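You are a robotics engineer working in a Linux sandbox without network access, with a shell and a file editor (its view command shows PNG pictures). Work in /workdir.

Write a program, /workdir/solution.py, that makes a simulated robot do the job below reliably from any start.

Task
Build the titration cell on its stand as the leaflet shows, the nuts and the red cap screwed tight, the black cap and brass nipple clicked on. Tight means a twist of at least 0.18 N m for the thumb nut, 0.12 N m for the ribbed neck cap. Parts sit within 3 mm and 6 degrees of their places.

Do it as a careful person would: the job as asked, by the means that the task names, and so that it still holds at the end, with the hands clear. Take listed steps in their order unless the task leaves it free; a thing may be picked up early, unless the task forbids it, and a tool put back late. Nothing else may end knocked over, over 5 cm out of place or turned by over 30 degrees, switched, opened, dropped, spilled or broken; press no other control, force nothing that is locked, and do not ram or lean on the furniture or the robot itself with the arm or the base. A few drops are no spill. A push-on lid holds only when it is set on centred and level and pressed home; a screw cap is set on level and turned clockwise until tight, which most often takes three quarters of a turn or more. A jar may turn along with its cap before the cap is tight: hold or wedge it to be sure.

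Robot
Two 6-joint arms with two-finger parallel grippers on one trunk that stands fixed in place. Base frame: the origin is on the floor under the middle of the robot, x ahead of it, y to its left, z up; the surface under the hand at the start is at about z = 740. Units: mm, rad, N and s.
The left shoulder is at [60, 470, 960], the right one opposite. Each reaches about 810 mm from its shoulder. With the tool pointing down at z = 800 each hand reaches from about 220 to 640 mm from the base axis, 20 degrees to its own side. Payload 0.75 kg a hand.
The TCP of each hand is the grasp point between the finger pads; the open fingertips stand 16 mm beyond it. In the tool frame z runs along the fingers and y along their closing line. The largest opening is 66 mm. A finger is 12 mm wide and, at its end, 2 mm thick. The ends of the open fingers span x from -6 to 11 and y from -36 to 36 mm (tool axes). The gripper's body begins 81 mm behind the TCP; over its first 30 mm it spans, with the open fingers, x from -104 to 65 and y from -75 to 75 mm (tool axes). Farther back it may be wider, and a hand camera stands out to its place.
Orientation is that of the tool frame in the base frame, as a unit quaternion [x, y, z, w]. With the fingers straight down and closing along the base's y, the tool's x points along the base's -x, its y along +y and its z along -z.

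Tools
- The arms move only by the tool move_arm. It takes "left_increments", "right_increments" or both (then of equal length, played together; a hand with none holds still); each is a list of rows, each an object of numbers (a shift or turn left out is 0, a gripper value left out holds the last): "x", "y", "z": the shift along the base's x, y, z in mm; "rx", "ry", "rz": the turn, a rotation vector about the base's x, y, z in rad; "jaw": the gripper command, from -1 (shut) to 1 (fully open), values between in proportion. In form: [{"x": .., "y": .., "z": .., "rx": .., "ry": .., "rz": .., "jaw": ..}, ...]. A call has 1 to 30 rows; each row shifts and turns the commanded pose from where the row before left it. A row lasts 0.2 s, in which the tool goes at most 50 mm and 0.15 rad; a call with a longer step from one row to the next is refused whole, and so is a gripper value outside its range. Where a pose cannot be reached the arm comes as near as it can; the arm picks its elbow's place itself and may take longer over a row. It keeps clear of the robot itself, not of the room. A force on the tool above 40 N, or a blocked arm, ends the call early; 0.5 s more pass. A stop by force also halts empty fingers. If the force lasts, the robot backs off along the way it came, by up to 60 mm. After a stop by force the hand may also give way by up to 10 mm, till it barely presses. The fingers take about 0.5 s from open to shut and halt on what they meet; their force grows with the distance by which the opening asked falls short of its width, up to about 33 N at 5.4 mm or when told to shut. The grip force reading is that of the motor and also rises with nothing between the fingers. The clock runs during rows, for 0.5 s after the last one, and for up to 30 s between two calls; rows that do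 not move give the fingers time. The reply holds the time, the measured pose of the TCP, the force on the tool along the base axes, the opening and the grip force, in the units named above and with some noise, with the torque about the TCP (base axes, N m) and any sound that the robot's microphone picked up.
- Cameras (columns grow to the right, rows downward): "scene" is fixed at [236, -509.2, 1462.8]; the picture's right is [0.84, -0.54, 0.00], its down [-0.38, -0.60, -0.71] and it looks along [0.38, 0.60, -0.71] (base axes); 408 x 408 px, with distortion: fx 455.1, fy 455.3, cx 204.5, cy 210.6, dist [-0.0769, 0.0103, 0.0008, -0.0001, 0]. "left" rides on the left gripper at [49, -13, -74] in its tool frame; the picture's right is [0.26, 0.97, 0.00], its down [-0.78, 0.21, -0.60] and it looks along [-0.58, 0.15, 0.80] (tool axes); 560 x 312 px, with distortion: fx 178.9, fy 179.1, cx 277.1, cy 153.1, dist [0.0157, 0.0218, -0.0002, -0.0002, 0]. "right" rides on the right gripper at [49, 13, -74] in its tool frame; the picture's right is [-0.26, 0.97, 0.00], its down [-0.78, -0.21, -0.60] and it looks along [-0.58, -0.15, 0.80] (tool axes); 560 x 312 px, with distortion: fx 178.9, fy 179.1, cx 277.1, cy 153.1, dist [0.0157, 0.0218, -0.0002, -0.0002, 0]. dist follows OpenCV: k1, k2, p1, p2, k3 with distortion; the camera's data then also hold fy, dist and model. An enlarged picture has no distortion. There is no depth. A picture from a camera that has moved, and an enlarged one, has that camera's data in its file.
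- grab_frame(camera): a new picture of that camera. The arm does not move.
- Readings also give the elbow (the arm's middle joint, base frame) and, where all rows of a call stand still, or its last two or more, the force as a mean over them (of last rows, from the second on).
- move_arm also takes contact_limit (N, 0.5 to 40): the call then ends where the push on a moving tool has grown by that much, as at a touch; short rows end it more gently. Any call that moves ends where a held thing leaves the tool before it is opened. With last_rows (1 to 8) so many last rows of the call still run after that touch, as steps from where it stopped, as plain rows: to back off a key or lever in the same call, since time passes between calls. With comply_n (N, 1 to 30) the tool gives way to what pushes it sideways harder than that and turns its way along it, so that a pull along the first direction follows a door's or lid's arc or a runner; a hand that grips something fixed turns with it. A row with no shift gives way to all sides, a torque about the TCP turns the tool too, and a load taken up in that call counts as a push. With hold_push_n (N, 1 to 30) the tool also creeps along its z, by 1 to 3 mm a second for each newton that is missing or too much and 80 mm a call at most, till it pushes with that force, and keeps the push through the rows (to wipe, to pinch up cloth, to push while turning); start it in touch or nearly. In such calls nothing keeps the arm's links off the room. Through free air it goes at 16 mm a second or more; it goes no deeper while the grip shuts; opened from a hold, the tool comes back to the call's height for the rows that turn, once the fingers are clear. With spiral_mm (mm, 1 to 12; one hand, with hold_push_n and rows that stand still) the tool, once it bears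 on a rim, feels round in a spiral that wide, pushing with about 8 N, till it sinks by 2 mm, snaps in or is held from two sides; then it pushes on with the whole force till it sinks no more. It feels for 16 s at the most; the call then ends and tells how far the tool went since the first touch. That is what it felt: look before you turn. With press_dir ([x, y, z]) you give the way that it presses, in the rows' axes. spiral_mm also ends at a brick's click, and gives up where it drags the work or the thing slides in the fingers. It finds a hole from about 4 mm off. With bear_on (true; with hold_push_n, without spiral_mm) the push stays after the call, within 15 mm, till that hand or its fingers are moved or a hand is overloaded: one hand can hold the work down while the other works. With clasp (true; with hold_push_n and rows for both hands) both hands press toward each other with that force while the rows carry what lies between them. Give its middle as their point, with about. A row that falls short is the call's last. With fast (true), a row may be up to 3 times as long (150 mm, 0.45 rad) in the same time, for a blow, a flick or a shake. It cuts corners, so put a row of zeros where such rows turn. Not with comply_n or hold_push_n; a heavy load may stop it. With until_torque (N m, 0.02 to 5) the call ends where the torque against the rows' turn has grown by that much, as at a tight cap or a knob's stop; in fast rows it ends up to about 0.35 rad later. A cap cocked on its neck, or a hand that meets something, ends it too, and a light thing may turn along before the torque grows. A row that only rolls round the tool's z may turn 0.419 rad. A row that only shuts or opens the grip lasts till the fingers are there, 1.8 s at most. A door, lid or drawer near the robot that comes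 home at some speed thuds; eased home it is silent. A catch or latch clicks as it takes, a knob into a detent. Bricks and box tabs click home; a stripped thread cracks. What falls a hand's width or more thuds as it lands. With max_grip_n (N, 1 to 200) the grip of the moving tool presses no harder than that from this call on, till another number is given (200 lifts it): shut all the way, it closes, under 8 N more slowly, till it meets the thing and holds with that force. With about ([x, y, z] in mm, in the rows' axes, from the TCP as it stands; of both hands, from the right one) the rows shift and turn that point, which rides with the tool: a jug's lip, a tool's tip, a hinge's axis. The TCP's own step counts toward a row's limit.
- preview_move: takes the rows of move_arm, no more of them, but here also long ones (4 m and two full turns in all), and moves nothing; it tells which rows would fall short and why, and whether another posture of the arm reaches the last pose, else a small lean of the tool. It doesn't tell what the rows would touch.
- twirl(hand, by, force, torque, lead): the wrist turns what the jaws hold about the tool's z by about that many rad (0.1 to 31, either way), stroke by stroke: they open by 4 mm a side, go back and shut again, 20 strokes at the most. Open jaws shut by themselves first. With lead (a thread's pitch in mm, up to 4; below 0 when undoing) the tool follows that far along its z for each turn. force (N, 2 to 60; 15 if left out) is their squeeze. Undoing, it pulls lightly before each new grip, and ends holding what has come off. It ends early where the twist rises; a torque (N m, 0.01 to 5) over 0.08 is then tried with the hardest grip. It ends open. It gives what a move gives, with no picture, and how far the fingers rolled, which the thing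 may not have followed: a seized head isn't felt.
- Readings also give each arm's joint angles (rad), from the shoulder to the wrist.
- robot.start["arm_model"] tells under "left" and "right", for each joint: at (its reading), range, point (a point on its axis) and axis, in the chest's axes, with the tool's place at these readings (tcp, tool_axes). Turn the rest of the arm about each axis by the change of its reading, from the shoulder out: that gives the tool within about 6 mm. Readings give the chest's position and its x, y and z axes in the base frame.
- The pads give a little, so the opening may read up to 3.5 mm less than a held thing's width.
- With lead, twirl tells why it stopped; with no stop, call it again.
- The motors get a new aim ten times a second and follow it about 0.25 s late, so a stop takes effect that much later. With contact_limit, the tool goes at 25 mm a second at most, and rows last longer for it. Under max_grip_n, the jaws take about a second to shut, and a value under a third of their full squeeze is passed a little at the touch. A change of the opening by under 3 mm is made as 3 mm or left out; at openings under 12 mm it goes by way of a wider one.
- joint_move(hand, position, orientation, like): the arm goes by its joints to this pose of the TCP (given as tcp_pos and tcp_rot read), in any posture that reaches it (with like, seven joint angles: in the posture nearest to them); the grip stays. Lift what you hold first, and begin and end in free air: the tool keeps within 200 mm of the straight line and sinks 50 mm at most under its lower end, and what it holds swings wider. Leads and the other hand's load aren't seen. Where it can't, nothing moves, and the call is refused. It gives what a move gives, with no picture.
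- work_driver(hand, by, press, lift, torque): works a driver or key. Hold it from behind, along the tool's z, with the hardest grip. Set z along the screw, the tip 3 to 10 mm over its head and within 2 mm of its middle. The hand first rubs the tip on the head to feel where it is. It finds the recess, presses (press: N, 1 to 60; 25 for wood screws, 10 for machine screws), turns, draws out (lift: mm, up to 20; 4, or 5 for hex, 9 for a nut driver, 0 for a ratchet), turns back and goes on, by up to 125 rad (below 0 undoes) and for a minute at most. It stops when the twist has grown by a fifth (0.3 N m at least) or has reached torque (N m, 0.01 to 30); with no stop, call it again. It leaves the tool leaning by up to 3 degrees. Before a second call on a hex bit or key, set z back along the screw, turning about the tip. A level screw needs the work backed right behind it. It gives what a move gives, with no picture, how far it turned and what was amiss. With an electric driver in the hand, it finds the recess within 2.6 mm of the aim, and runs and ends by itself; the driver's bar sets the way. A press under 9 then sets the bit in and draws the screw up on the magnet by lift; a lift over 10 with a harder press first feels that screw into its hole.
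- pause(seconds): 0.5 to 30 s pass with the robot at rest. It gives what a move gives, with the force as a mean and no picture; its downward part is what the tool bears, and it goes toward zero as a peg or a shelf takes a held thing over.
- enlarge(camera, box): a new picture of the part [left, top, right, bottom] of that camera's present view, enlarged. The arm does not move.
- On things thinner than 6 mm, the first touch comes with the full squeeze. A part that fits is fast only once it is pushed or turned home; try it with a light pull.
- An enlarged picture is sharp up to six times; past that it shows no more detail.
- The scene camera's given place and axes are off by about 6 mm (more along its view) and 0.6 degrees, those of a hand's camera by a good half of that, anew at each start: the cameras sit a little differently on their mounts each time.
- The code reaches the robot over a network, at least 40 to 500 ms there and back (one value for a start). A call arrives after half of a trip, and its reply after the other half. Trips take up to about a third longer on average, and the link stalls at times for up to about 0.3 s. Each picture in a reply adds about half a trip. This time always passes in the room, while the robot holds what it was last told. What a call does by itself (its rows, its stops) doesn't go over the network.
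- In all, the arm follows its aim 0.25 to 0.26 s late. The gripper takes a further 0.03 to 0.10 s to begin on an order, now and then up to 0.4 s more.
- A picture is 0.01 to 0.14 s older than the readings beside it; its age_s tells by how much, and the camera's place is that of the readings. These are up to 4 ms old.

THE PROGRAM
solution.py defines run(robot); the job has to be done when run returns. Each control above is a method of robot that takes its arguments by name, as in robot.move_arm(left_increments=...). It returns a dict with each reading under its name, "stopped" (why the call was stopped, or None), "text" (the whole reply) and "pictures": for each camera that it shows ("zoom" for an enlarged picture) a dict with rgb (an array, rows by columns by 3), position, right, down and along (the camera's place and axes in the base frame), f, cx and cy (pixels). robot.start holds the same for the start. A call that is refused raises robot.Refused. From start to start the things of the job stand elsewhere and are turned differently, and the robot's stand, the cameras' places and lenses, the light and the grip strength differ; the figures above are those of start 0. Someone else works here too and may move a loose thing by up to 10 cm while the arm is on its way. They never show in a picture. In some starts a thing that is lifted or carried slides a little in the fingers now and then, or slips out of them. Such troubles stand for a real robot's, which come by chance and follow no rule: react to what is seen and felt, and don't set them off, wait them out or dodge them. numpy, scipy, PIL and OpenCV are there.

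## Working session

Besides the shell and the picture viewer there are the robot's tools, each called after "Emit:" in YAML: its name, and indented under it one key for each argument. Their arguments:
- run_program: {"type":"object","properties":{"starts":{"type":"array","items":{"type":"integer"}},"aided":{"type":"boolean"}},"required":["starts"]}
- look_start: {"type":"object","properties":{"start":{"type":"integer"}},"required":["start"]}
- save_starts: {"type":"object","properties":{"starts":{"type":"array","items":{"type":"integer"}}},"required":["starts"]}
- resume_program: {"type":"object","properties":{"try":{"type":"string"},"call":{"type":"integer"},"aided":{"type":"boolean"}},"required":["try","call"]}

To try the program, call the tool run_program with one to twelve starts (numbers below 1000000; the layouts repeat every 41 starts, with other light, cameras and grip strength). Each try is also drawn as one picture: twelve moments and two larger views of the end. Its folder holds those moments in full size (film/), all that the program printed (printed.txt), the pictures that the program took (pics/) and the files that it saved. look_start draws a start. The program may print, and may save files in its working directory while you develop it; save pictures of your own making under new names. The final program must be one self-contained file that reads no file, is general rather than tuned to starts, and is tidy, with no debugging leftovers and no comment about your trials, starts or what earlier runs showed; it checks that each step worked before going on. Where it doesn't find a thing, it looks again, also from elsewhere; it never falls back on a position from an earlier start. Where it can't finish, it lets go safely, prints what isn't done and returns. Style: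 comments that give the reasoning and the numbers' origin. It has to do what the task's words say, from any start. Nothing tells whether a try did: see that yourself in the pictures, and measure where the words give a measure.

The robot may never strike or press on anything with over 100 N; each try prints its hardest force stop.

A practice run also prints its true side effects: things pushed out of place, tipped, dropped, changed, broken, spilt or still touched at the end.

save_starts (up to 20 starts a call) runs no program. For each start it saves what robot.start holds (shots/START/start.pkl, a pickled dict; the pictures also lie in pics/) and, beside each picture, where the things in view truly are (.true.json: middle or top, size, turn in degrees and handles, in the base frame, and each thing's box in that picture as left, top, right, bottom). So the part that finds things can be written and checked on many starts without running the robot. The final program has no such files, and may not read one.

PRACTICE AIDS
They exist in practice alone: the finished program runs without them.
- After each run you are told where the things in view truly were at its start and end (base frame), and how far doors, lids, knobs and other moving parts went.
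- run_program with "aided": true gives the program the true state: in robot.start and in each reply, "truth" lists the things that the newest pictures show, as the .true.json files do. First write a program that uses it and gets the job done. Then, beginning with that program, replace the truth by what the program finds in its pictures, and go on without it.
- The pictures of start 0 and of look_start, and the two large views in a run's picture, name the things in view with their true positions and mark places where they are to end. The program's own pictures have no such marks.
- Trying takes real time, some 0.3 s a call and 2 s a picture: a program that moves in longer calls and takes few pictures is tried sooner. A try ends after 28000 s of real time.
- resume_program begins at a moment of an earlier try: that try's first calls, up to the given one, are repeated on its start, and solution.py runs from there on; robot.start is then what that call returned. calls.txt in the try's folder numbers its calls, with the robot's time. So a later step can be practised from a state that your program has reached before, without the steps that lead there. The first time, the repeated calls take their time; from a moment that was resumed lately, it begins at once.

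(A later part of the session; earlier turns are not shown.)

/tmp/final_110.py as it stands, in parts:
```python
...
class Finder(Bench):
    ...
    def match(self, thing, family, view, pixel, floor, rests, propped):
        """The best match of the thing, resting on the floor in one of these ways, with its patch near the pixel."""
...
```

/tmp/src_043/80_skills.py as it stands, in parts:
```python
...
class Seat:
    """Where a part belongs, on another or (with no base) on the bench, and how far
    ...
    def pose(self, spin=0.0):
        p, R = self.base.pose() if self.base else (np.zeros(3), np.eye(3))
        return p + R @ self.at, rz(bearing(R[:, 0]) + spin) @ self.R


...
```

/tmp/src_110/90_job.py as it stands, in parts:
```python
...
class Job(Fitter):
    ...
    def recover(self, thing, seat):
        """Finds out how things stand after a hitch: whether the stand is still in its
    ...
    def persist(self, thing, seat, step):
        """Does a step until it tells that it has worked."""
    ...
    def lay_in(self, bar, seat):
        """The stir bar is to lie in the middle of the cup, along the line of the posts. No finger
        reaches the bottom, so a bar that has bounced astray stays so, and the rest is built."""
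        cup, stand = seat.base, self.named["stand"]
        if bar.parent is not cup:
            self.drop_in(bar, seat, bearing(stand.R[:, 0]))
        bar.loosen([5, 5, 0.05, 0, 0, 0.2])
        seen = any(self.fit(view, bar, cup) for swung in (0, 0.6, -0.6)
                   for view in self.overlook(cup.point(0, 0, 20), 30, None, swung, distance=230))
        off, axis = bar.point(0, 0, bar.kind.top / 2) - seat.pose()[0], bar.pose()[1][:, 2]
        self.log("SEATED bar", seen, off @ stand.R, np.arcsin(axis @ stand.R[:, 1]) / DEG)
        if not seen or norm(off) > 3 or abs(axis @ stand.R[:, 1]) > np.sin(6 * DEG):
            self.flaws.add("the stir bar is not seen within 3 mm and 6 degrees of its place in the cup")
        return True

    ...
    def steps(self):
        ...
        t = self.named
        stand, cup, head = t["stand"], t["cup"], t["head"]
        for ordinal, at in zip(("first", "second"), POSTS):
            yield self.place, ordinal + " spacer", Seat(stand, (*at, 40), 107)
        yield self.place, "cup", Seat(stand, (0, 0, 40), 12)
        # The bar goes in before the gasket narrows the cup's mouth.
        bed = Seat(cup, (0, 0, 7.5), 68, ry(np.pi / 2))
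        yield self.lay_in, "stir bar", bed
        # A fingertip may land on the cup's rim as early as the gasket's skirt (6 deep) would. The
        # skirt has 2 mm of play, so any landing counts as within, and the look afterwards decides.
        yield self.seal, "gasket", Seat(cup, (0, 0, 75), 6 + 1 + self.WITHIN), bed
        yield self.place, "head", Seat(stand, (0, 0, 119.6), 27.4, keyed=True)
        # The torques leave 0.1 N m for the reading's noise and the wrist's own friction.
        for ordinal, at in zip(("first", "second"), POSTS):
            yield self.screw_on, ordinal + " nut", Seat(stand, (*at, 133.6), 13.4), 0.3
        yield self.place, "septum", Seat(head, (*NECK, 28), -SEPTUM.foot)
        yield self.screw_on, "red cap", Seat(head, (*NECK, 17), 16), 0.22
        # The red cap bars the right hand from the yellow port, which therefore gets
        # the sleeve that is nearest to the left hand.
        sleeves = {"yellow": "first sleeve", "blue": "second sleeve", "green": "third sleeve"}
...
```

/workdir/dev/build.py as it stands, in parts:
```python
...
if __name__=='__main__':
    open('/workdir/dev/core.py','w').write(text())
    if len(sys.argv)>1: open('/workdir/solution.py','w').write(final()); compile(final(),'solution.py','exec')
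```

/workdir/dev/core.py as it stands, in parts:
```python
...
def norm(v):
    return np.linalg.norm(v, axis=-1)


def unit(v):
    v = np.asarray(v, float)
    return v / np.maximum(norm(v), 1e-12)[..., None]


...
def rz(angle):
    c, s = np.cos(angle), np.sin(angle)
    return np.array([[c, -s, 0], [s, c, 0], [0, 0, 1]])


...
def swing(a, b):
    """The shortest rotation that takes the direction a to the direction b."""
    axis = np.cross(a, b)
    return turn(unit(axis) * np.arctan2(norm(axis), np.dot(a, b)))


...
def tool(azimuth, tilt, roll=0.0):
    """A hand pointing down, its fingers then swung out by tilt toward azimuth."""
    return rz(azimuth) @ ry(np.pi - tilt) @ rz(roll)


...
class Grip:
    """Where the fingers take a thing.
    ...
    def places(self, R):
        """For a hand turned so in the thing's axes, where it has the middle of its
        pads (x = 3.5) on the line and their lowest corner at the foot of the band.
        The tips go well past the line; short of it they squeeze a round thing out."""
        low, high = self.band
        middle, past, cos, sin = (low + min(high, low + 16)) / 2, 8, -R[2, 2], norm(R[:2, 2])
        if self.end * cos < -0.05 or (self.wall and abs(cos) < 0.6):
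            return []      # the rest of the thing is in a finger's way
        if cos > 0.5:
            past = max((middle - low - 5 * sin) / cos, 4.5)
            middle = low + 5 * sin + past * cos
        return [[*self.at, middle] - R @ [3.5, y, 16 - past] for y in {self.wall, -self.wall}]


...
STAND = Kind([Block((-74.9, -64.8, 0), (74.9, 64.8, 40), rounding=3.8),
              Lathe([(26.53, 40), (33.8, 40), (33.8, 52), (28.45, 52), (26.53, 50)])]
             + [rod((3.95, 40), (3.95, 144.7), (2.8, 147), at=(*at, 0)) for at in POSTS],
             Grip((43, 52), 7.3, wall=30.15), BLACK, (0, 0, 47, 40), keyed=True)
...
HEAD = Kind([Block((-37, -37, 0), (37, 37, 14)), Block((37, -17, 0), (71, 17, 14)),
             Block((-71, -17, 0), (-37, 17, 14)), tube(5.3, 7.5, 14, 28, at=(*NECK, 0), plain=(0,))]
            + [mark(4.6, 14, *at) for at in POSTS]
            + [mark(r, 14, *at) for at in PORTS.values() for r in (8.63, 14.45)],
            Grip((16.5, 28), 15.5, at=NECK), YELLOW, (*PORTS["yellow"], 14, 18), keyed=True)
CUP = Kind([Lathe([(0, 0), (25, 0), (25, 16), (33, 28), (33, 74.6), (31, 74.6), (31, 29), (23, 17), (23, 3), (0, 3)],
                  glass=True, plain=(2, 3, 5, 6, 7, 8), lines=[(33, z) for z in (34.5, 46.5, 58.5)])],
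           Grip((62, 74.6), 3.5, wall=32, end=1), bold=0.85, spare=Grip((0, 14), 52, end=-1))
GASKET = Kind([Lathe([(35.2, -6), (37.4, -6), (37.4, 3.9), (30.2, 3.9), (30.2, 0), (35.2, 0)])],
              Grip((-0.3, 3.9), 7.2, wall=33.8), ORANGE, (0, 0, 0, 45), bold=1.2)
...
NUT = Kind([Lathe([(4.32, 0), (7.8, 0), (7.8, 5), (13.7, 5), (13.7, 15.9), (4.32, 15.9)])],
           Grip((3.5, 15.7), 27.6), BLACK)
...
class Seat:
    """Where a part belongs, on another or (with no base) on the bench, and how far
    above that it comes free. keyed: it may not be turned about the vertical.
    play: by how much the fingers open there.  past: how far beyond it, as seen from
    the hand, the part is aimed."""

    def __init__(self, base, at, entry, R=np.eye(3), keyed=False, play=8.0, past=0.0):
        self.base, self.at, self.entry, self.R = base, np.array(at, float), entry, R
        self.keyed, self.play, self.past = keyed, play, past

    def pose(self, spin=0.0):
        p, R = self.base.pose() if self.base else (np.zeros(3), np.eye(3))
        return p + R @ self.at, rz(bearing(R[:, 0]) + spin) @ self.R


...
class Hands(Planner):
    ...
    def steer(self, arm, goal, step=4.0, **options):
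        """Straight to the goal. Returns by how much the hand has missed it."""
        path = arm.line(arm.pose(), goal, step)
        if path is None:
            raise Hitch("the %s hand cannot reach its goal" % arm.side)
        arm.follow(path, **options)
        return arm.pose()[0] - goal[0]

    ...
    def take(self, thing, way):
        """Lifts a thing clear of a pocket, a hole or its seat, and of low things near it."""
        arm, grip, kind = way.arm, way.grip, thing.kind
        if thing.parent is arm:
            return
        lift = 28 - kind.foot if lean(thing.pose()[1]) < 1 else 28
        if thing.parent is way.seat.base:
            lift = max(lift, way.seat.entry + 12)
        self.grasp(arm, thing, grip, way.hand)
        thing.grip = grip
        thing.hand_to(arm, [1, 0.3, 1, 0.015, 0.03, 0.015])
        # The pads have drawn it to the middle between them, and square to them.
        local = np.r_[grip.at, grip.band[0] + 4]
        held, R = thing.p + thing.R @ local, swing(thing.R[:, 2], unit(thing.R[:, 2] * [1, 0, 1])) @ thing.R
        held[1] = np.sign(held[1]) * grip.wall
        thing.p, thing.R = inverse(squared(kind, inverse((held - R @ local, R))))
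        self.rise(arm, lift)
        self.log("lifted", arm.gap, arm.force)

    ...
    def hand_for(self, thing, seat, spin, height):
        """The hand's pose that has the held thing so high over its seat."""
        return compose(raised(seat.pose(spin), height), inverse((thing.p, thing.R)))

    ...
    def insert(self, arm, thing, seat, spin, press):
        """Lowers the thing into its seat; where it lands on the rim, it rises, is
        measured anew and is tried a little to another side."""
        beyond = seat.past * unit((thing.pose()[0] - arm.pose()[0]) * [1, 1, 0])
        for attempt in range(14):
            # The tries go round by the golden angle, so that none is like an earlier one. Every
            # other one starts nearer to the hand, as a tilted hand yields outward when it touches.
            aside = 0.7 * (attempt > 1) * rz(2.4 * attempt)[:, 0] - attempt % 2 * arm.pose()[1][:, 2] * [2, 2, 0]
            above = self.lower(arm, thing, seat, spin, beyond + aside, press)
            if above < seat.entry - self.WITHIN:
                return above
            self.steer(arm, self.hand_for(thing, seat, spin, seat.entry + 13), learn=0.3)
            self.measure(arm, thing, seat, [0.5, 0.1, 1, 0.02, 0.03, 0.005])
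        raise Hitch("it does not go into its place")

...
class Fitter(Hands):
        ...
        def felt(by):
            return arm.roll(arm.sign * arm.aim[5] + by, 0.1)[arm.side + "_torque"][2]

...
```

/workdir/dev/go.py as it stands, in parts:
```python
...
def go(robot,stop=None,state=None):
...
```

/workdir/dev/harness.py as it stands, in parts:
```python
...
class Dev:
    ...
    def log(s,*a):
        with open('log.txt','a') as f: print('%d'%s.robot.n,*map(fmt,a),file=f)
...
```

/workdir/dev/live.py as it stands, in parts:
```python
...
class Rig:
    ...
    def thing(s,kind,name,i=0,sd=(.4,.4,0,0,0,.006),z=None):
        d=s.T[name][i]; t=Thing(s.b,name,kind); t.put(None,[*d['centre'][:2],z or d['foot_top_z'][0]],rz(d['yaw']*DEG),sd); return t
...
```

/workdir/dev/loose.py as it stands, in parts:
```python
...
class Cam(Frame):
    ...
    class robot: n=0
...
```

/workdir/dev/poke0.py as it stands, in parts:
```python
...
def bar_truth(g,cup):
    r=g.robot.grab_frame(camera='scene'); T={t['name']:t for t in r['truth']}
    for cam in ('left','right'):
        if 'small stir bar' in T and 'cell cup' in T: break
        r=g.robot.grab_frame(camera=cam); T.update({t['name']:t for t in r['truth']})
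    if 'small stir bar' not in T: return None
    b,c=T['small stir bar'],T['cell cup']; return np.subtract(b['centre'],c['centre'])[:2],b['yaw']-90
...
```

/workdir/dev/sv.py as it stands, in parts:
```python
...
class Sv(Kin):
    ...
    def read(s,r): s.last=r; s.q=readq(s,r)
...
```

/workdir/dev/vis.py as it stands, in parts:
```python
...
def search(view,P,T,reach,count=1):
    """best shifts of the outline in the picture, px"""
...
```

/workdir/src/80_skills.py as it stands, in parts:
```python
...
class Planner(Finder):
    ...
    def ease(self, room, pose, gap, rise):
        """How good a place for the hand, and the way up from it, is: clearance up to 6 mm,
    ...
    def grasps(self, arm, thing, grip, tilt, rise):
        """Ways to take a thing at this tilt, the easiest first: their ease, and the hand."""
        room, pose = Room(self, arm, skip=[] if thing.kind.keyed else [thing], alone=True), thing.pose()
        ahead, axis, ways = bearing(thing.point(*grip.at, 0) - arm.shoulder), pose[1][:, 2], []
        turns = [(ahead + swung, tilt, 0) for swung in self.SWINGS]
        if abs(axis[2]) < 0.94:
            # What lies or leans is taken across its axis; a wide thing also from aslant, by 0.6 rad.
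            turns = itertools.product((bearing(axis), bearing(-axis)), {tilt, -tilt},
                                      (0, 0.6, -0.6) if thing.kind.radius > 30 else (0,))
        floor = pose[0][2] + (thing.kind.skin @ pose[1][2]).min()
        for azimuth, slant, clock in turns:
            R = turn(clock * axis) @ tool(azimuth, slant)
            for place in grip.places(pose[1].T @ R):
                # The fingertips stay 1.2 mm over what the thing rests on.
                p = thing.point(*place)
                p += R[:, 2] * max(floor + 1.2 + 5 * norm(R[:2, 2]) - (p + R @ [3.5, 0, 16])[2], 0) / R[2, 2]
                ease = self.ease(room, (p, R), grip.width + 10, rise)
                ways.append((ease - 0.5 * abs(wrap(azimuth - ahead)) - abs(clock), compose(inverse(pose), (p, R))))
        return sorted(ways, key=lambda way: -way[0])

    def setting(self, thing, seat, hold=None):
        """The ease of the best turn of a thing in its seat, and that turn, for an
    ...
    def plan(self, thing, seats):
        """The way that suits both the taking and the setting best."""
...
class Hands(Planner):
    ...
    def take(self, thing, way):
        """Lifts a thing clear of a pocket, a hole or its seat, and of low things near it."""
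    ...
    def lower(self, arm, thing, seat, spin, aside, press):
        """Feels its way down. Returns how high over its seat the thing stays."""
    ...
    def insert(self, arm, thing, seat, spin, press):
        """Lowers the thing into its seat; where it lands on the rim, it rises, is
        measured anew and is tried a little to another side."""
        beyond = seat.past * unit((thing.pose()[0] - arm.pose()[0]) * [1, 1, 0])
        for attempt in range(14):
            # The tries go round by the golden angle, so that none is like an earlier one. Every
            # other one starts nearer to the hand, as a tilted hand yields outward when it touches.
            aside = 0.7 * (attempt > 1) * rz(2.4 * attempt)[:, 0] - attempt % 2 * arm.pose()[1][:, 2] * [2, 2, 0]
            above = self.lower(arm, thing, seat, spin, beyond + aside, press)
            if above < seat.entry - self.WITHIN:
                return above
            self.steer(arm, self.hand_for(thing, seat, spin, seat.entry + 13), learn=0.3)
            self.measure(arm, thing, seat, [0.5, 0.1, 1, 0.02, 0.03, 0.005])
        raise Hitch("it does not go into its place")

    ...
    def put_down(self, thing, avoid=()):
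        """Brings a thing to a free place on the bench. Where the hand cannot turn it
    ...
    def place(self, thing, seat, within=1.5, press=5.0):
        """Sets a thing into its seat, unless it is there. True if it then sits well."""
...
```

```bash
cd /workdir; python3 - <<'EOF'
p='src/80_skills.py'; s=open(p).read()
old=s[s.index("        beyond = seat.past * unit("):s.index("            if above < seat.entry - self.WITHIN:\n                return above")]
new='''        hand, fingers = arm.pose()[0], arm.pose()[1][:, 2]
        starts = seat.past * unit((thing.pose()[0] - hand) * [1, 1, 0]), fingers * [-2, -2, 0]
        for attempt in range(14):
            # The tries go round by the golden angle, so that none is like an earlier one. Every
            # other one starts nearer to the hand, as a tilted hand yields outward when it touches.
            aside = starts[attempt % 2] + 0.7 * (attempt > 1) * rz(2.4 * attempt)[:, 0]
            above = self.lower(arm, thing, seat, spin, aside, press)
'''
s=s.replace(old,new)
old='''                ease = self.ease(room, (p, R), grip.width + 10, rise)
                ways.append('''
new='''                ease = self.ease(room, (p, R), grip.width + 10, rise)
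                if grip.wall and thing.parent:
                    # A ring that sits cocked is taken at its high side, lest the tips pinch what bears it.
                    ease -= grip.wall * norm(axis[:2]) - pose[1][2, :2] @ place[:2]
                ways.append('''
assert old in s; s=s.replace(old,new); open(p,'w').write(s)
p='src/90_job.py'; s=open(p).read()
old=s[s.index("        # A fingertip may land on the cup's rim as early"):s.index('        yield self.place, "head"')]
new='''        # The gasket's skirt (6 deep, 1.5 of play) yields unfelt if its far side meets the rim, but stops
        # the hand if its near side does. So the aim errs to where a miss is felt.
        yield self.seal, "gasket", Seat(cup, (0, 0, 75), 7.5, past=1), bed
'''
s=s.replace(old,new); open(p,'w').write(s)
EOF
python3 dev/build.py
cat > solution.py <<'EOF'
import sys; sys.path.insert(0,'/workdir/dev')
from go import *
def run(robot):
    g = go(robot, 'stir bar'); g.stop = None
    gasket, cup = g.named['gasket'], g.named['cup']
    good = Seat(cup, (0, 0, 75), 7.5, past=1)
    def tell(tag):
        r = g.robot.grab_frame(camera='left')
        g.log('TRUTH', tag, [(t['name'][-6:], t['centre'], t['yaw'], t['tilt']) for t in r['truth'] if t['name'] in ('cell cup', 'cell gasket', 'small stir bar')])
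        return [t for t in r['truth'] if t['name'] == 'cell cup']
    try:
        for i, past in enumerate([1, -1.8, 1, -1.8, 1, 1]):
            g.log('TRIAL', float(past))
            if past < 0:
                seat = Seat(cup, (0, 0, 75), 10.5, past=past)
                try: ok = g.place(gasket, seat)
                except Hitch: ok = 'hitch'; g.recover(gasket, seat)
                g.log('RESULT', float(past), ok); tell('bad')
            g.persist(gasket, good, lambda: g.place(gasket, good)); g.log('RESULT', 1.0, True)
            tell('done')
            if i == 5: break
            keep = GASKET.grips; GASKET.grips = [Grip((2.2, 3.9), 7.2, wall=33.8)]
            try:
                for k in range(4):
                    try:
                        way = g.plan(gasket, [good]); g.take(gasket, way); break
                    except Hitch:
                        g.recover(gasket, good)
            finally: GASKET.grips = keep
            c = tell('lifted')
            if c and c[0]['centre'][2] > 820: print('cup lifted', i); break
            g.persist(gasket, good, lambda: g.put_down(gasket) or True)
    except Exception as e:
        print('FAILED', repr(e))
EOF
```

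```text
(no output)
```

Emit:
run_program:
  starts: [2024,248,1004,227,93,94]
  aided: true

```text
start 2024: the program ran to its end; ended at 1124 s after 806 calls; force stops 0; side effects: tc cup is still touched; tc gasket is still touched; picture: runs/119_start2024/film.png
truly, at the start (base frame, mm): cell stand middle [441.0, 78.0, 813.0], turned -87.0 degrees; cell cup middle [631.0, 237.0, 777.0], turned -86.0 degrees; cell gasket middle [389.0, 232.0, 745.0], turned -93.0 degrees; cell head middle [396.0, 368.0, 754.0], turned -98.0 degrees; spacer middle [383.0, -81.0, 784.0], turned -70.0 degrees; spacer middle [402.0, -133.0, 784.0], turned -70.0 degrees; small stir bar middle [421.0, -184.0, 756.0], turned -70.0 degrees; joint sleeve middle [331.0, -101.0, 754.0], turned -70.0 degrees; joint sleeve middle [351.0, -152.0, 754.0], turned -70.0 degrees; joint sleeve middle [370.0, -204.0, 754.0], turned -70.0 degrees; septum plug middle [389.0, -255.0, 751.0], turned -70.0 degrees; generator electrode middle [610.0, -72.0, 806.0], turned -70.0 degrees; indicator electrode middle [645.0, -165.0, 810.0], turned -70.0 degrees; gas inlet middle [593.0, -25.0, 807.0], turned -70.0 degrees; bead tube middle [627.0, -119.0, 848.0], turned -70.0 degrees; vent stopper middle [441.0, -236.0, 754.0], turned -70.0 degrees
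truly, at the end (base frame, mm): cell stand middle [397.0, 95.0, 813.0], turned -93.0 degrees; cell cup middle [395.0, 94.0, 849.0], turned -146.0 degrees; cell gasket middle [395.0, 96.0, 888.0], turned -62.0 degrees; cell head middle [396.0, 368.0, 754.0], turned -98.0 degrees; spacer middle [399.0, 150.0, 820.0], turned -53.0 degrees; spacer middle [394.0, 41.0, 820.0], turned -97.0 degrees; small stir bar middle [394.0, 93.0, 820.0], turned 8.0 degrees; joint sleeve middle [332.0, -101.0, 754.0], turned -69.0 degrees; joint sleeve middle [352.0, -152.0, 754.0], turned -69.0 degrees; joint sleeve middle [371.0, -203.0, 754.0], turned -70.0 degrees; septum plug middle [391.0, -255.0, 751.0], turned -69.0 degrees; generator electrode middle [610.0, -72.0, 806.0], turned -70.0 degrees; indicator electrode middle [645.0, -165.0, 810.0], turned -70.0 degrees; gas inlet middle [593.0, -25.0, 807.0], turned -70.0 degrees; bead tube middle [627.0, -119.0, 848.0], turned -70.0 degrees; vent stopper middle [442.0, -236.0, 754.0], turned -70.0 degrees
stopped after stir bar
cup lifted 3

start 248: the program ran to its end; ended at 937 s after 696 calls; force stops 0; side effects: none; picture: runs/119_start248/film.png
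truly, at the start (base frame, mm): cell stand middle [524.0, 77.0, 813.0], turned -78.0 degrees; cell cup middle [625.0, 241.0, 777.0], turned -68.0 degrees; cell gasket middle [369.0, 151.0, 745.0], turned -77.0 degrees; cell head middle [458.0, 390.0, 754.0], turned -64.0 degrees; spacer middle [443.0, -90.0, 784.0], turned -63.0 degrees; spacer middle [468.0, -139.0, 784.0], turned -63.0 degrees; small stir bar middle [493.0, -188.0, 756.0], turned -63.0 degrees; joint sleeve middle [394.0, -115.0, 754.0], turned -63.0 degrees; joint sleeve middle [419.0, -164.0, 754.0], turned -63.0 degrees; joint sleeve middle [444.0, -213.0, 754.0], turned -63.0 degrees; septum plug middle [469.0, -262.0, 751.0], turned -63.0 degrees; generator electrode middle [638.0, -130.0, 806.0], turned -75.0 degrees; indicator electrode middle [663.0, -227.0, 810.0], turned -75.0 degrees; gas inlet middle [626.0, -82.0, 807.0], turned -75.0 degrees; bead tube middle [651.0, -179.0, 848.0], turned -75.0 degrees; vent stopper middle [518.0, -237.0, 754.0], turned -63.0 degrees
truly, at the end (base frame, mm): cell stand middle [399.0, 108.0, 813.0], turned -80.0 degrees; cell cup middle [399.0, 107.0, 817.0], turned -129.0 degrees; cell gasket middle [399.0, 106.0, 854.0], turned 90.0 degrees; cell head middle [458.0, 390.0, 754.0], turned -64.0 degrees; spacer middle [389.0, 161.0, 820.0], turned -11.0 degrees; spacer middle [409.0, 53.0, 820.0], turned -21.0 degrees; small stir bar middle [400.0, 108.0, 788.0], turned 3.0 degrees; joint sleeve middle [394.0, -115.0, 754.0], turned -63.0 degrees; septum plug middle [469.0, -262.0, 751.0], turned -63.0 degrees; generator electrode middle [638.0, -130.0, 806.0], turned -75.0 degrees; indicator electrode middle [663.0, -227.0, 810.0], turned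 -75.0 degrees; gas inlet middle [626.0, -82.0, 807.0], turned -75.0 degrees; bead tube middle [651.0, -179.0, 848.0], turned -75.0 degrees; vent stopper middle [518.0, -237.0, 754.0], turned -63.0 degrees; thumb nut middle [555.0, 349.0, 748.0], turned -71.0 degrees; thumb nut middle [583.0, 401.0, 748.0], turned -72.0 degrees
stopped after stir bar

start 1004: the program ran to its end; ended at 933 s after 707 calls; force stops 0; side effects: tc cup is still touched; tc gasket is still touched; picture: runs/119_start1004/film.png
truly, at the start (base frame, mm): cell stand middle [463.0, 87.0, 813.0], turned -66.0 degrees; cell cup middle [619.0, 177.0, 777.0], turned -116.0 degrees; cell gasket middle [426.0, 238.0, 745.0], turned -90.0 degrees; cell head middle [431.0, 405.0, 754.0], turned -102.0 degrees; spacer middle [546.0, -122.0, 784.0], turned -116.0 degrees; spacer middle [522.0, -171.0, 784.0], turned -116.0 degrees; small stir bar middle [498.0, -220.0, 756.0], turned -116.0 degrees; joint sleeve middle [497.0, -97.0, 754.0], turned -116.0 degrees; joint sleeve middle [473.0, -147.0, 754.0], turned -116.0 degrees; joint sleeve middle [448.0, -196.0, 754.0], turned -116.0 degrees; septum plug middle [424.0, -245.0, 751.0], turned -116.0 degrees; generator electrode middle [659.0, -161.0, 806.0], turned -98.0 degrees; indicator electrode middle [644.0, -260.0, 810.0], turned -98.0 degrees; gas inlet middle [666.0, -111.0, 807.0], turned -98.0 degrees; bead tube middle [652.0, -210.0, 848.0], turned -98.0 degrees; vent stopper middle [473.0, -270.0, 754.0], turned -116.0 degrees
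truly, at the end (base frame, mm): cell stand middle [358.0, -4.0, 813.0], turned -58.0 degrees; cell cup middle [354.0, -5.0, 847.0], turned -153.0 degrees; cell gasket middle [358.0, -7.0, 887.0], turned -128.0 degrees; cell head middle [431.0, 405.0, 754.0], turned -102.0 degrees; spacer middle [328.0, 42.0, 820.0], turned -90.0 degrees; spacer middle [387.0, -51.0, 820.0], turned -97.0 degrees; small stir bar middle [350.0, -6.0, 818.0], turned 17.0 degrees; joint sleeve middle [497.0, -98.0, 754.0], turned -116.0 degrees; joint sleeve middle [472.0, -148.0, 754.0], turned -116.0 degrees; joint sleeve middle [448.0, -197.0, 754.0], turned -116.0 degrees; septum plug middle [423.0, -246.0, 751.0], turned -117.0 degrees; generator electrode middle [659.0, -161.0, 806.0], turned -98.0 degrees; indicator electrode middle [644.0, -260.0, 810.0], turned -98.0 degrees; gas inlet middle [666.0, -111.0, 807.0], turned -98.0 degrees; bead tube middle [652.0, -210.0, 848.0], turned -98.0 degrees; vent stopper middle [472.0, -271.0, 754.0], turned -117.0 degrees
stopped after stir bar
cup lifted 1

start 227: the program ran to its end; ended at 860 s after 648 calls; force stops 0; side effects: none; picture: runs/119_start227/film.png
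truly, at the start (base frame, mm): cell stand middle [449.0, 61.0, 813.0], turned -95.0 degrees; cell cup middle [640.0, 166.0, 777.0], turned -98.0 degrees; cell gasket middle [417.0, 233.0, 745.0], turned -58.0 degrees; cell head middle [439.0, 380.0, 754.0], turned -108.0 degrees; spacer middle [499.0, -70.0, 784.0], turned -76.0 degrees; spacer middle [512.0, -123.0, 784.0], turned -76.0 degrees; small stir bar middle [525.0, -177.0, 756.0], turned -76.0 degrees; joint sleeve middle [446.0, -83.0, 754.0], turned -76.0 degrees; joint sleeve middle [459.0, -136.0, 754.0], turned -76.0 degrees; joint sleeve middle [472.0, -190.0, 754.0], turned -76.0 degrees; septum plug middle [485.0, -243.0, 751.0], turned -76.0 degrees; generator electrode middle [638.0, -58.0, 806.0], turned -74.0 degrees; indicator electrode middle [665.0, -155.0, 810.0], turned -74.0 degrees; gas inlet middle [624.0, -10.0, 807.0], turned -74.0 degrees; bead tube middle [651.0, -107.0, 848.0], turned -74.0 degrees; vent stopper middle [538.0, -230.0, 754.0], turned -76.0 degrees
truly, at the end (base frame, mm): cell stand middle [413.0, 93.0, 813.0], turned -108.0 degrees; cell cup middle [412.0, 92.0, 817.0], turned -88.0 degrees; cell gasket middle [413.0, 92.0, 854.0], turned -27.0 degrees; cell head middle [439.0, 380.0, 754.0], turned -108.0 degrees; spacer middle [430.0, 145.0, 820.0], turned -105.0 degrees; spacer middle [396.0, 40.0, 820.0], turned -81.0 degrees; small stir bar middle [414.0, 91.0, 788.0], turned 162.0 degrees; joint sleeve middle [444.0, -83.0, 754.0], turned -77.0 degrees; joint sleeve middle [456.0, -137.0, 754.0], turned -77.0 degrees; joint sleeve middle [469.0, -190.0, 754.0], turned -77.0 degrees; septum plug middle [481.0, -244.0, 751.0], turned -77.0 degrees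; generator electrode middle [638.0, -58.0, 806.0], turned -74.0 degrees; indicator electrode middle [665.0, -155.0, 810.0], turned -74.0 degrees; gas inlet middle [624.0, -10.0, 807.0], turned -74.0 degrees; bead tube middle [651.0, -107.0, 848.0], turned -74.0 degrees; vent stopper middle [535.0, -232.0, 754.0], turned -77.0 degrees
stopped after stir bar

start 93: the program ran to its end; ended at 841 s after 635 calls; force stops 0; side effects: none; picture: runs/119_start93/film.png
truly, at the start (base frame, mm): cell stand middle [497.0, 56.0, 813.0], turned -99.0 degrees; cell cup middle [644.0, 266.0, 777.0], turned -92.0 degrees; cell gasket middle [504.0, 211.0, 745.0], turned -91.0 degrees; cell head middle [350.0, 315.0, 754.0], turned -84.0 degrees; spacer middle [428.0, -89.0, 784.0], turned -64.0 degrees; spacer middle [452.0, -139.0, 784.0], turned -64.0 degrees; small stir bar middle [477.0, -188.0, 756.0], turned -64.0 degrees; joint sleeve middle [379.0, -114.0, 754.0], turned -64.0 degrees; joint sleeve middle [403.0, -163.0, 754.0], turned -64.0 degrees; joint sleeve middle [427.0, -212.0, 754.0], turned -64.0 degrees; septum plug middle [452.0, -262.0, 751.0], turned -64.0 degrees; generator electrode middle [659.0, -172.0, 806.0], turned -96.0 degrees; indicator electrode middle [649.0, -271.0, 810.0], turned -96.0 degrees; gas inlet middle [664.0, -122.0, 807.0], turned -96.0 degrees; bead tube middle [654.0, -222.0, 848.0], turned -96.0 degrees; vent stopper middle [501.0, -237.0, 754.0], turned -64.0 degrees
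truly, at the end (base frame, mm): cell stand middle [405.0, 93.0, 813.0], turned -100.0 degrees; cell cup middle [405.0, 93.0, 817.0], turned -80.0 degrees; cell gasket middle [405.0, 93.0, 854.0], turned -103.0 degrees; cell head middle [350.0, 315.0, 754.0], turned -84.0 degrees; spacer middle [415.0, 147.0, 820.0], turned -12.0 degrees; spacer middle [395.0, 39.0, 820.0], turned -36.0 degrees; small stir bar middle [405.0, 93.0, 788.0], turned -12.0 degrees; joint sleeve middle [380.0, -113.0, 754.0], turned -63.0 degrees; joint sleeve middle [405.0, -163.0, 754.0], turned -63.0 degrees; generator electrode middle [659.0, -172.0, 806.0], turned -96.0 degrees; indicator electrode middle [649.0, -271.0, 810.0], turned -96.0 degrees; gas inlet middle [664.0, -122.0, 807.0], turned -96.0 degrees; bead tube middle [654.0, -222.0, 848.0], turned -96.0 degrees; thumb nut middle [571.0, 328.0, 748.0], turned -63.0 degrees; thumb nut middle [455.0, 329.0, 748.0], turned -104.0 degrees; ribbed neck cap middle [522.0, 430.0, 750.0], turned -118.0 degrees
stopped after stir bar

start 94: the program ran to its end; ended at 1533 s after 1194 calls; force stops 0; side effects: none; picture: runs/119_start94/film.png
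truly, at the start (base frame, mm): cell stand middle [527.0, 90.0, 813.0], turned -96.0 degrees; cell cup middle [665.0, 119.0, 777.0], turned -78.0 degrees; cell gasket middle [374.0, 184.0, 745.0], turned -88.0 degrees; cell head middle [403.0, 375.0, 754.0], turned -64.0 degrees; spacer middle [479.0, -100.0, 784.0], turned -67.0 degrees; spacer middle [500.0, -150.0, 784.0], turned -67.0 degrees; small stir bar middle [522.0, -201.0, 756.0], turned -67.0 degrees; joint sleeve middle [428.0, -121.0, 754.0], turned -67.0 degrees; joint sleeve middle [450.0, -172.0, 754.0], turned -67.0 degrees; joint sleeve middle [471.0, -223.0, 754.0], turned -67.0 degrees; septum plug middle [492.0, -273.0, 751.0], turned -67.0 degrees; generator electrode middle [663.0, -113.0, 806.0], turned -90.0 degrees; indicator electrode middle [664.0, -213.0, 810.0], turned -90.0 degrees; gas inlet middle [663.0, -63.0, 807.0], turned -90.0 degrees; bead tube middle [664.0, -163.0, 848.0], turned -90.0 degrees; vent stopper middle [543.0, -252.0, 754.0], turned -67.0 degrees
truly, at the end (base frame, mm): cell stand middle [390.0, 31.0, 813.0], turned -112.0 degrees; cell cup middle [390.0, 31.0, 817.0], turned -153.0 degrees; cell gasket middle [325.0, 236.0, 778.0], turned -131.0 degrees; cell head middle [403.0, 375.0, 754.0], turned -64.0 degrees; spacer middle [410.0, 83.0, 820.0], turned 0.0 degrees; spacer middle [369.0, -19.0, 820.0], turned -48.0 degrees; small stir bar middle [392.0, 33.0, 788.0], turned 138.0 degrees; joint sleeve middle [449.0, -172.0, 754.0], turned -67.0 degrees; joint sleeve middle [470.0, -223.0, 754.0], turned -67.0 degrees; septum plug middle [491.0, -273.0, 751.0], turned -67.0 degrees; generator electrode middle [663.0, -113.0, 806.0], turned -90.0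 degrees; indicator electrode middle [664.0, -213.0, 810.0], turned -90.0 degrees; gas inlet middle [663.0, -63.0, 807.0], turned -90.0 degrees; bead tube middle [664.0, -163.0, 848.0], turned -90.0 degrees; vent stopper middle [542.0, -252.0, 754.0], turned -67.0 degrees; thumb nut middle [629.0, 281.0, 748.0], turned -86.0 degrees
stopped after stir bar
FAILED Trouble('the gasket does not come right: the left hand cannot reach its goal')
```

```bash
cd /workdir; cp /tmp/final_110.py solution.py; cat > dev/trial.py <<'EOF'
import re,glob,sys
for f in sorted(glob.glob('runs/%s_*/log.txt'%sys.argv[1])):
    T=open(f).read(); print('==',f.split('/')[1]); line=''; last=None
    for l in T[T.index(' TRIAL ')-4:].split('\n'):
        m=re.match(r"\d+ +lower (\S+) (\S+)",l)
        if m: last=m[2]; continue
        if last and ('sink 10' in l or 'SEATED' in l or 'LOST' in l or 'RESULT' in l): line+='v%s '%last; last=None
        if 'grasped' in l: last=None
        if m:=re.search(r'TRIAL (\S+)',l): print(line); line='T%s: '%m[1][:4]; last=None
        if m:=re.search(r'SEATED gasket \[(.*?)\] (\S+)',l): line+='S%s '%m[2][:3]
        if 'LOST' in l: line+='LOST(%s) '%l.split('gasket')[1][1:16]
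        if m:=re.search(r'TRUTH (\w+) (.*)',l):
            d={a[0].split()[-1]:a[1:] for a in eval(m[2])}
            line+='[%s cup %s bar %s] '%(m[1],int(d['cup'][1]) if 'cup' in d else '',' '.join('%d'%x for x in [*d['bar'][0][:2],d['bar'][1]]) if 'bar' in d else '')
    print(line)
EOF
python3 dev/trial.py 119 | grep -v '^$' | cut -c1-260
```

```text
== 119_start1004
T1.00: v3.2 S0.1 [done cup -143 bar 357 -6 28] [lifted cup -143 bar 356 -6 28] 
T-1.8: v0.1 [bad cup -143 bar 357 -6 27] S7.9 v5.8 v5.3 v6.0 v8.0 v4.7 v8.2 v4.5 v5.8 v4.2 v8.6 v5.7 v8.2 v5.7 v8.4 LOST(it does not go ) v7.9 v8.3 v4.4 v8.1 v5.3 v8.2 v4.5 v5.1 v7.7 v7.7 v4.6 v8.2 v6.0 v8.4 LOST(it does not go ) v3.9 S0.0 [done cup -151 bar 3
== 119_start2024
T1.00: v2.2 S0.0 [done cup -149 bar 396 95 -3] [lifted cup -148 bar 396 95 -3] 
T-1.8: v1.5 [bad cup -148 bar 397 95 -2] S8.1 v3.4 S0.0 [done cup -149 bar 397 95 -2] [lifted cup -150 bar 396 95 -3] 
T1.00: v1.7 S0.0 [done cup -150 bar 396 95 -3] [lifted cup -149 bar 396 95 -2] 
T-1.8: v2.6 S5.6 [bad cup -145 bar 397 95 2] S5.6 v4.5 v4.9 v5.9 v4.7 v4.2 v5.4 v5.1 v5.1 v4.4 v4.5 v5.7 v4.5 v4.9 v4.5 LOST(it does not go ) v4.9 v4.2 v4.3 v4.7 v5.0 v4.4 v3.9 S3.8 S3.8 v3.5 S3.6 S3.6 v2.0 S0.0 [done cup -150 bar 397 96 -2] [lifted cup -146 b
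== 119_start227
T1.00: v1.0 S0.1 [done cup -88 bar 412 91 161] [lifted cup -88 bar 413 91 161] 
T-1.8: v1.9 S4.0 [bad cup -89 bar 412 90 160] S4.0 v2.9 S0.1 [done cup -86 bar 414 92 162] [lifted cup -86 bar 414 92 163] 
T1.00: v4.1 v1.1 S0.0 [done cup -85 bar 413 90 164] [lifted cup -86 bar 413 91 163] 
T-1.8: v5.8 S0.1 [bad cup -85 bar 413 90 165] S0.0 [done cup -85 bar 413 90 165] [lifted cup -85 bar 414 92 164] 
T1.00: v4.3 v0.6 S0.0 [done cup -89 bar 414 91 161] [lifted cup -88 bar 414 92 161] 
T1.00: v4.1 v1.8 S0.0 [done cup -88 bar 414 91 162] 
== 119_start248
T1.00: v4.3 v1.4 S0.1 [done cup -122 bar 399 108 9] [lifted cup -122 bar 399 108 9] 
T-1.8: v1.2 S4.7 [bad cup -124 bar 400 109 8] S4.7 v2.9 S0.1 [done cup -123 bar 400 110 8] [lifted cup -123 bar 399 110 8] 
T1.00: v5.0 v0.6 LOST(it is not in it) S0.0 [done cup -124 bar 398 108 8] [lifted cup -123 bar 398 109 8] 
T-1.8: v1.9 S4.7 [bad cup -123 bar 400 109 9] S4.7 v3.7 S0.1 [done cup -123 bar 400 109 8] [lifted cup -124 bar 400 108 7] 
T1.00: v2.0 S0.1 [done cup -128 bar 400 108 4] [lifted cup -129 bar 399 108 3] 
T1.00: v0.3 S0.0 [done cup -129 bar 400 108 3] 
== 119_start93
T1.00: v3.3 S0.0 [done cup -78 bar 404 93 -11] [lifted cup -78 bar 405 93 -11] 
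T-1.8: v2.1 S4.7 [bad cup -78 bar 404 93 -11] S4.7 v5.5 v5.0 v5.3 v0.7 S0.1 [done cup -81 bar 405 94 -13] [lifted cup -81 bar 405 94 -13] 
T1.00: v0.2 S0.0 [done cup -81 bar 405 94 -13] [lifted cup -80 bar 405 94 -12] 
T-1.8: v1.9 S0.1 [bad cup -80 bar 405 94 -12] S0.0 [done cup -80 bar 405 94 -12] [lifted cup -80 bar 404 94 -12] 
T1.00: v0.0 S0.0 [done cup -80 bar 405 93 -12] [lifted cup -80 bar 405 93 -13] 
T1.00: v2.7 S0.1 [done cup -80 bar 405 93 -12] 
== 119_start94
T1.00: v3.1 S0.0 [done cup -134 bar 390 32 157] [lifted cup -134 bar 390 33 157] 
T-1.8: v4.4 S3.3 [bad cup -134 bar 390 32 156] S3.3 v3.2 S0.1 [done cup -135 bar 390 32 156] [lifted cup -136 bar 390 34 155] 
T1.00: v2.9 S0.1 [done cup -135 bar 391 33 156] [lifted cup -135 bar 391 33 156] 
T-1.8: v2.5 S5.1 [bad cup -135 bar 390 33 156] S5.1 v4.0 S3.7 S3.7 v5.7 v4.9 v4.1 v5.0 v5.0 v5.4 v5.3 v5.5 v5.1 v4.9 v4.9 v5.6 v4.8 v5.4 LOST(it does not go ) v5.1 v5.4 v5.1 v5.5 v4.9 v5.7 v5.4 v5.0 v4.6 v5.8 v5.5 v5.7 v4.7 v5.3 LOST(it does not go ) v5.4 v5.1
T1.00: LOST(the left hand c) LOST(the left hand c) LOST(the left hand c) LOST(the left hand c) LOST(the left hand c) LOST(the left hand c) LOST(the left hand c) LOST(the left hand c) 
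```

```bash
cd /workdir; python3 - <<'EOF'
p='src/80_skills.py'; s=open(p).read()
old=s[s.index("        hand, fingers = arm.pose()[0], arm.pose()[1][:, 2]"):s.index("            self.steer(arm, self.hand_for(thing, seat, spin, seat.entry + 13), learn=0.3)")]
new='''        (hand, R), within = arm.pose(), seat.entry - self.WITHIN
        # The tries go round by the golden angle, so that none is like an earlier one. Every
        # other one starts nearer to the hand, as a tilted hand yields outward when it touches.
        tries = [(0.7 * (k > 1) * rz(2.4 * k)[:, 0] - k % 2 * R[:, 2] * [2, 2, 0], within) for k in range(14)]
        if seat.past:
            tries.insert(0, (seat.past * unit((thing.pose()[0] - hand) * [1, 1, 0]), within - 3))
        for aside, deep in tries:
            above = self.lower(arm, thing, seat, spin, aside, press)
            if above < deep:
                return above
'''
s=s.replace(old,new)
old='''        local = np.r_[grip.at, grip.band[0] + 4]
        held, R = thing.p + thing.R @ local, swing(thing.R[:, 2], unit(thing.R[:, 2] * [1, 0, 1])) @ thing.R
        held[1] = np.sign(held[1]) * grip.wall
'''
new='''        local = np.r_[grip.at - np.sign(thing.p[1]) * grip.wall * unit(thing.R[1, :2]), grip.band[0] + 4]
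        held = (thing.p + thing.R @ local) * [1, 0, 1]
        R = swing(thing.R[:, 2], unit(thing.R[:, 2] * [1, 0, 1])) @ thing.R
'''
assert old in s; s=s.replace(old,new)
open(p,'w').write(s)
p='src/20_parts.py'; s=open(p).read()
old="        return [[*self.at, middle] - R @ [3.5, y, 16 - past] for y in {self.wall, -self.wall}]"
new="        return [np.r_[self.at - y * unit(R[:2, 1]), middle] - R @ [3.5, 0, 16 - past] for y in {self.wall, -self.wall}]"
assert old in s; s=s.replace(old,new); open(p,'w').write(s)
p='src/60_bench.py'; s=open(p).read()
old='''past: how far beyond it, as seen from
    the hand, the part is aimed."""'''
new='''past: how far beyond it, as seen from
    the hand, a first try is aimed, which has to get 3 mm deeper than the others."""'''
assert old in s; s=s.replace(old,new); open(p,'w').write(s)
p='src/90_job.py'; s=open(p).read()
old=s[s.index("        # The gasket's skirt (6 deep, 1.5 of play)"):s.index('        yield self.place, "head"')]
new='''        # Where the far side of the gasket's skirt (6 deep) meets the rim it yields unfelt, while the near
        # side stops the hand; so the first try errs to where a miss is felt. After that any landing
        # counts as within, as a fingertip may meet the rim just as early, and the look afterwards decides.
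        yield self.seal, "gasket", Seat(cup, (0, 0, 75), 6 + 1 + self.WITHIN, past=1), bed
'''
s=s.replace(old,new); open(p,'w').write(s)
EOF
python3 dev/build.py; python3 - <<'EOF'
import sys; sys.path.insert(0,'/workdir/dev')
from core import *
# new wall grip equals the old one whenever the closing line lies in the ring's plane
for g in (GASKET.grip,CUP.grip,STAND.grip,NUT.grip,HEAD.grip):
    for az,t in ((0.3,0),(1.0,0.5),(-2,0.8)):
        R=tool(az,t); new=g.places(R)
        low,high=g.band; middle,past,cos,sin=(low+min(high,low+16))/2,8,-R[2,2],norm(R[:2,2])
        past=max((middle-low-5*sin)/cos,4.5); middle=low+5*sin+past*cos
        old=[[*g.at,middle]-R@[3.5,y,16-past] for y in {g.wall,-g.wall}]
        assert np.allclose(old,new),(old,new)
print('same')
EOF
cat > solution.py <<'EOF'
import sys; sys.path.insert(0,'/workdir/dev')
from go import *
def run(robot):
    g = go(robot, 'stir bar'); g.stop = None
    gasket, cup = g.named['gasket'], g.named['cup']
    good = Seat(cup, (0, 0, 75), 10.5, past=1)
    def tell(tag):
        r = g.robot.grab_frame(camera='left')
        g.log('TRUTH', tag, [(t['name'][-6:], t['centre'], t['yaw'], t['tilt']) for t in r['truth'] if t['name'] in ('cell cup', 'cell gasket', 'small stir bar')])
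        return [t for t in r['truth'] if t['name'] == 'cell cup']
    try:
        for i, past in enumerate([-1.8, 2.5, -1.8, -1.8, 1]):
            g.log('TRIAL', float(past))
            if past != 1:
                seat = Seat(cup, (0, 0, 75), 14, past=past)
                try: ok = g.place(gasket, seat)
                except Hitch: ok = 'hitch'; g.recover(gasket, good)
                g.log('RESULT', float(past), ok); tell('bad')
            g.persist(gasket, good, lambda: g.place(gasket, good)); g.log('RESULT', 1.0, True)
            tell('done')
            if i == 4: break
            keep = GASKET.grips; GASKET.grips = [Grip((2.2, 3.9), 7.2, wall=33.8)]
            try:
                for k in range(4):
                    try:
                        way = g.plan(gasket, [good]); g.take(gasket, way); break
                    except Hitch:
                        g.recover(gasket, good)
            finally: GASKET.grips = keep
            c = tell('lifted')
            if c and c[0]['centre'][2] > 820: print('cup lifted', i); break
            g.persist(gasket, good, lambda: g.put_down(gasket) or True)
    except Exception as e:
        print('FAILED', repr(e))
EOF
```

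```text
same
```

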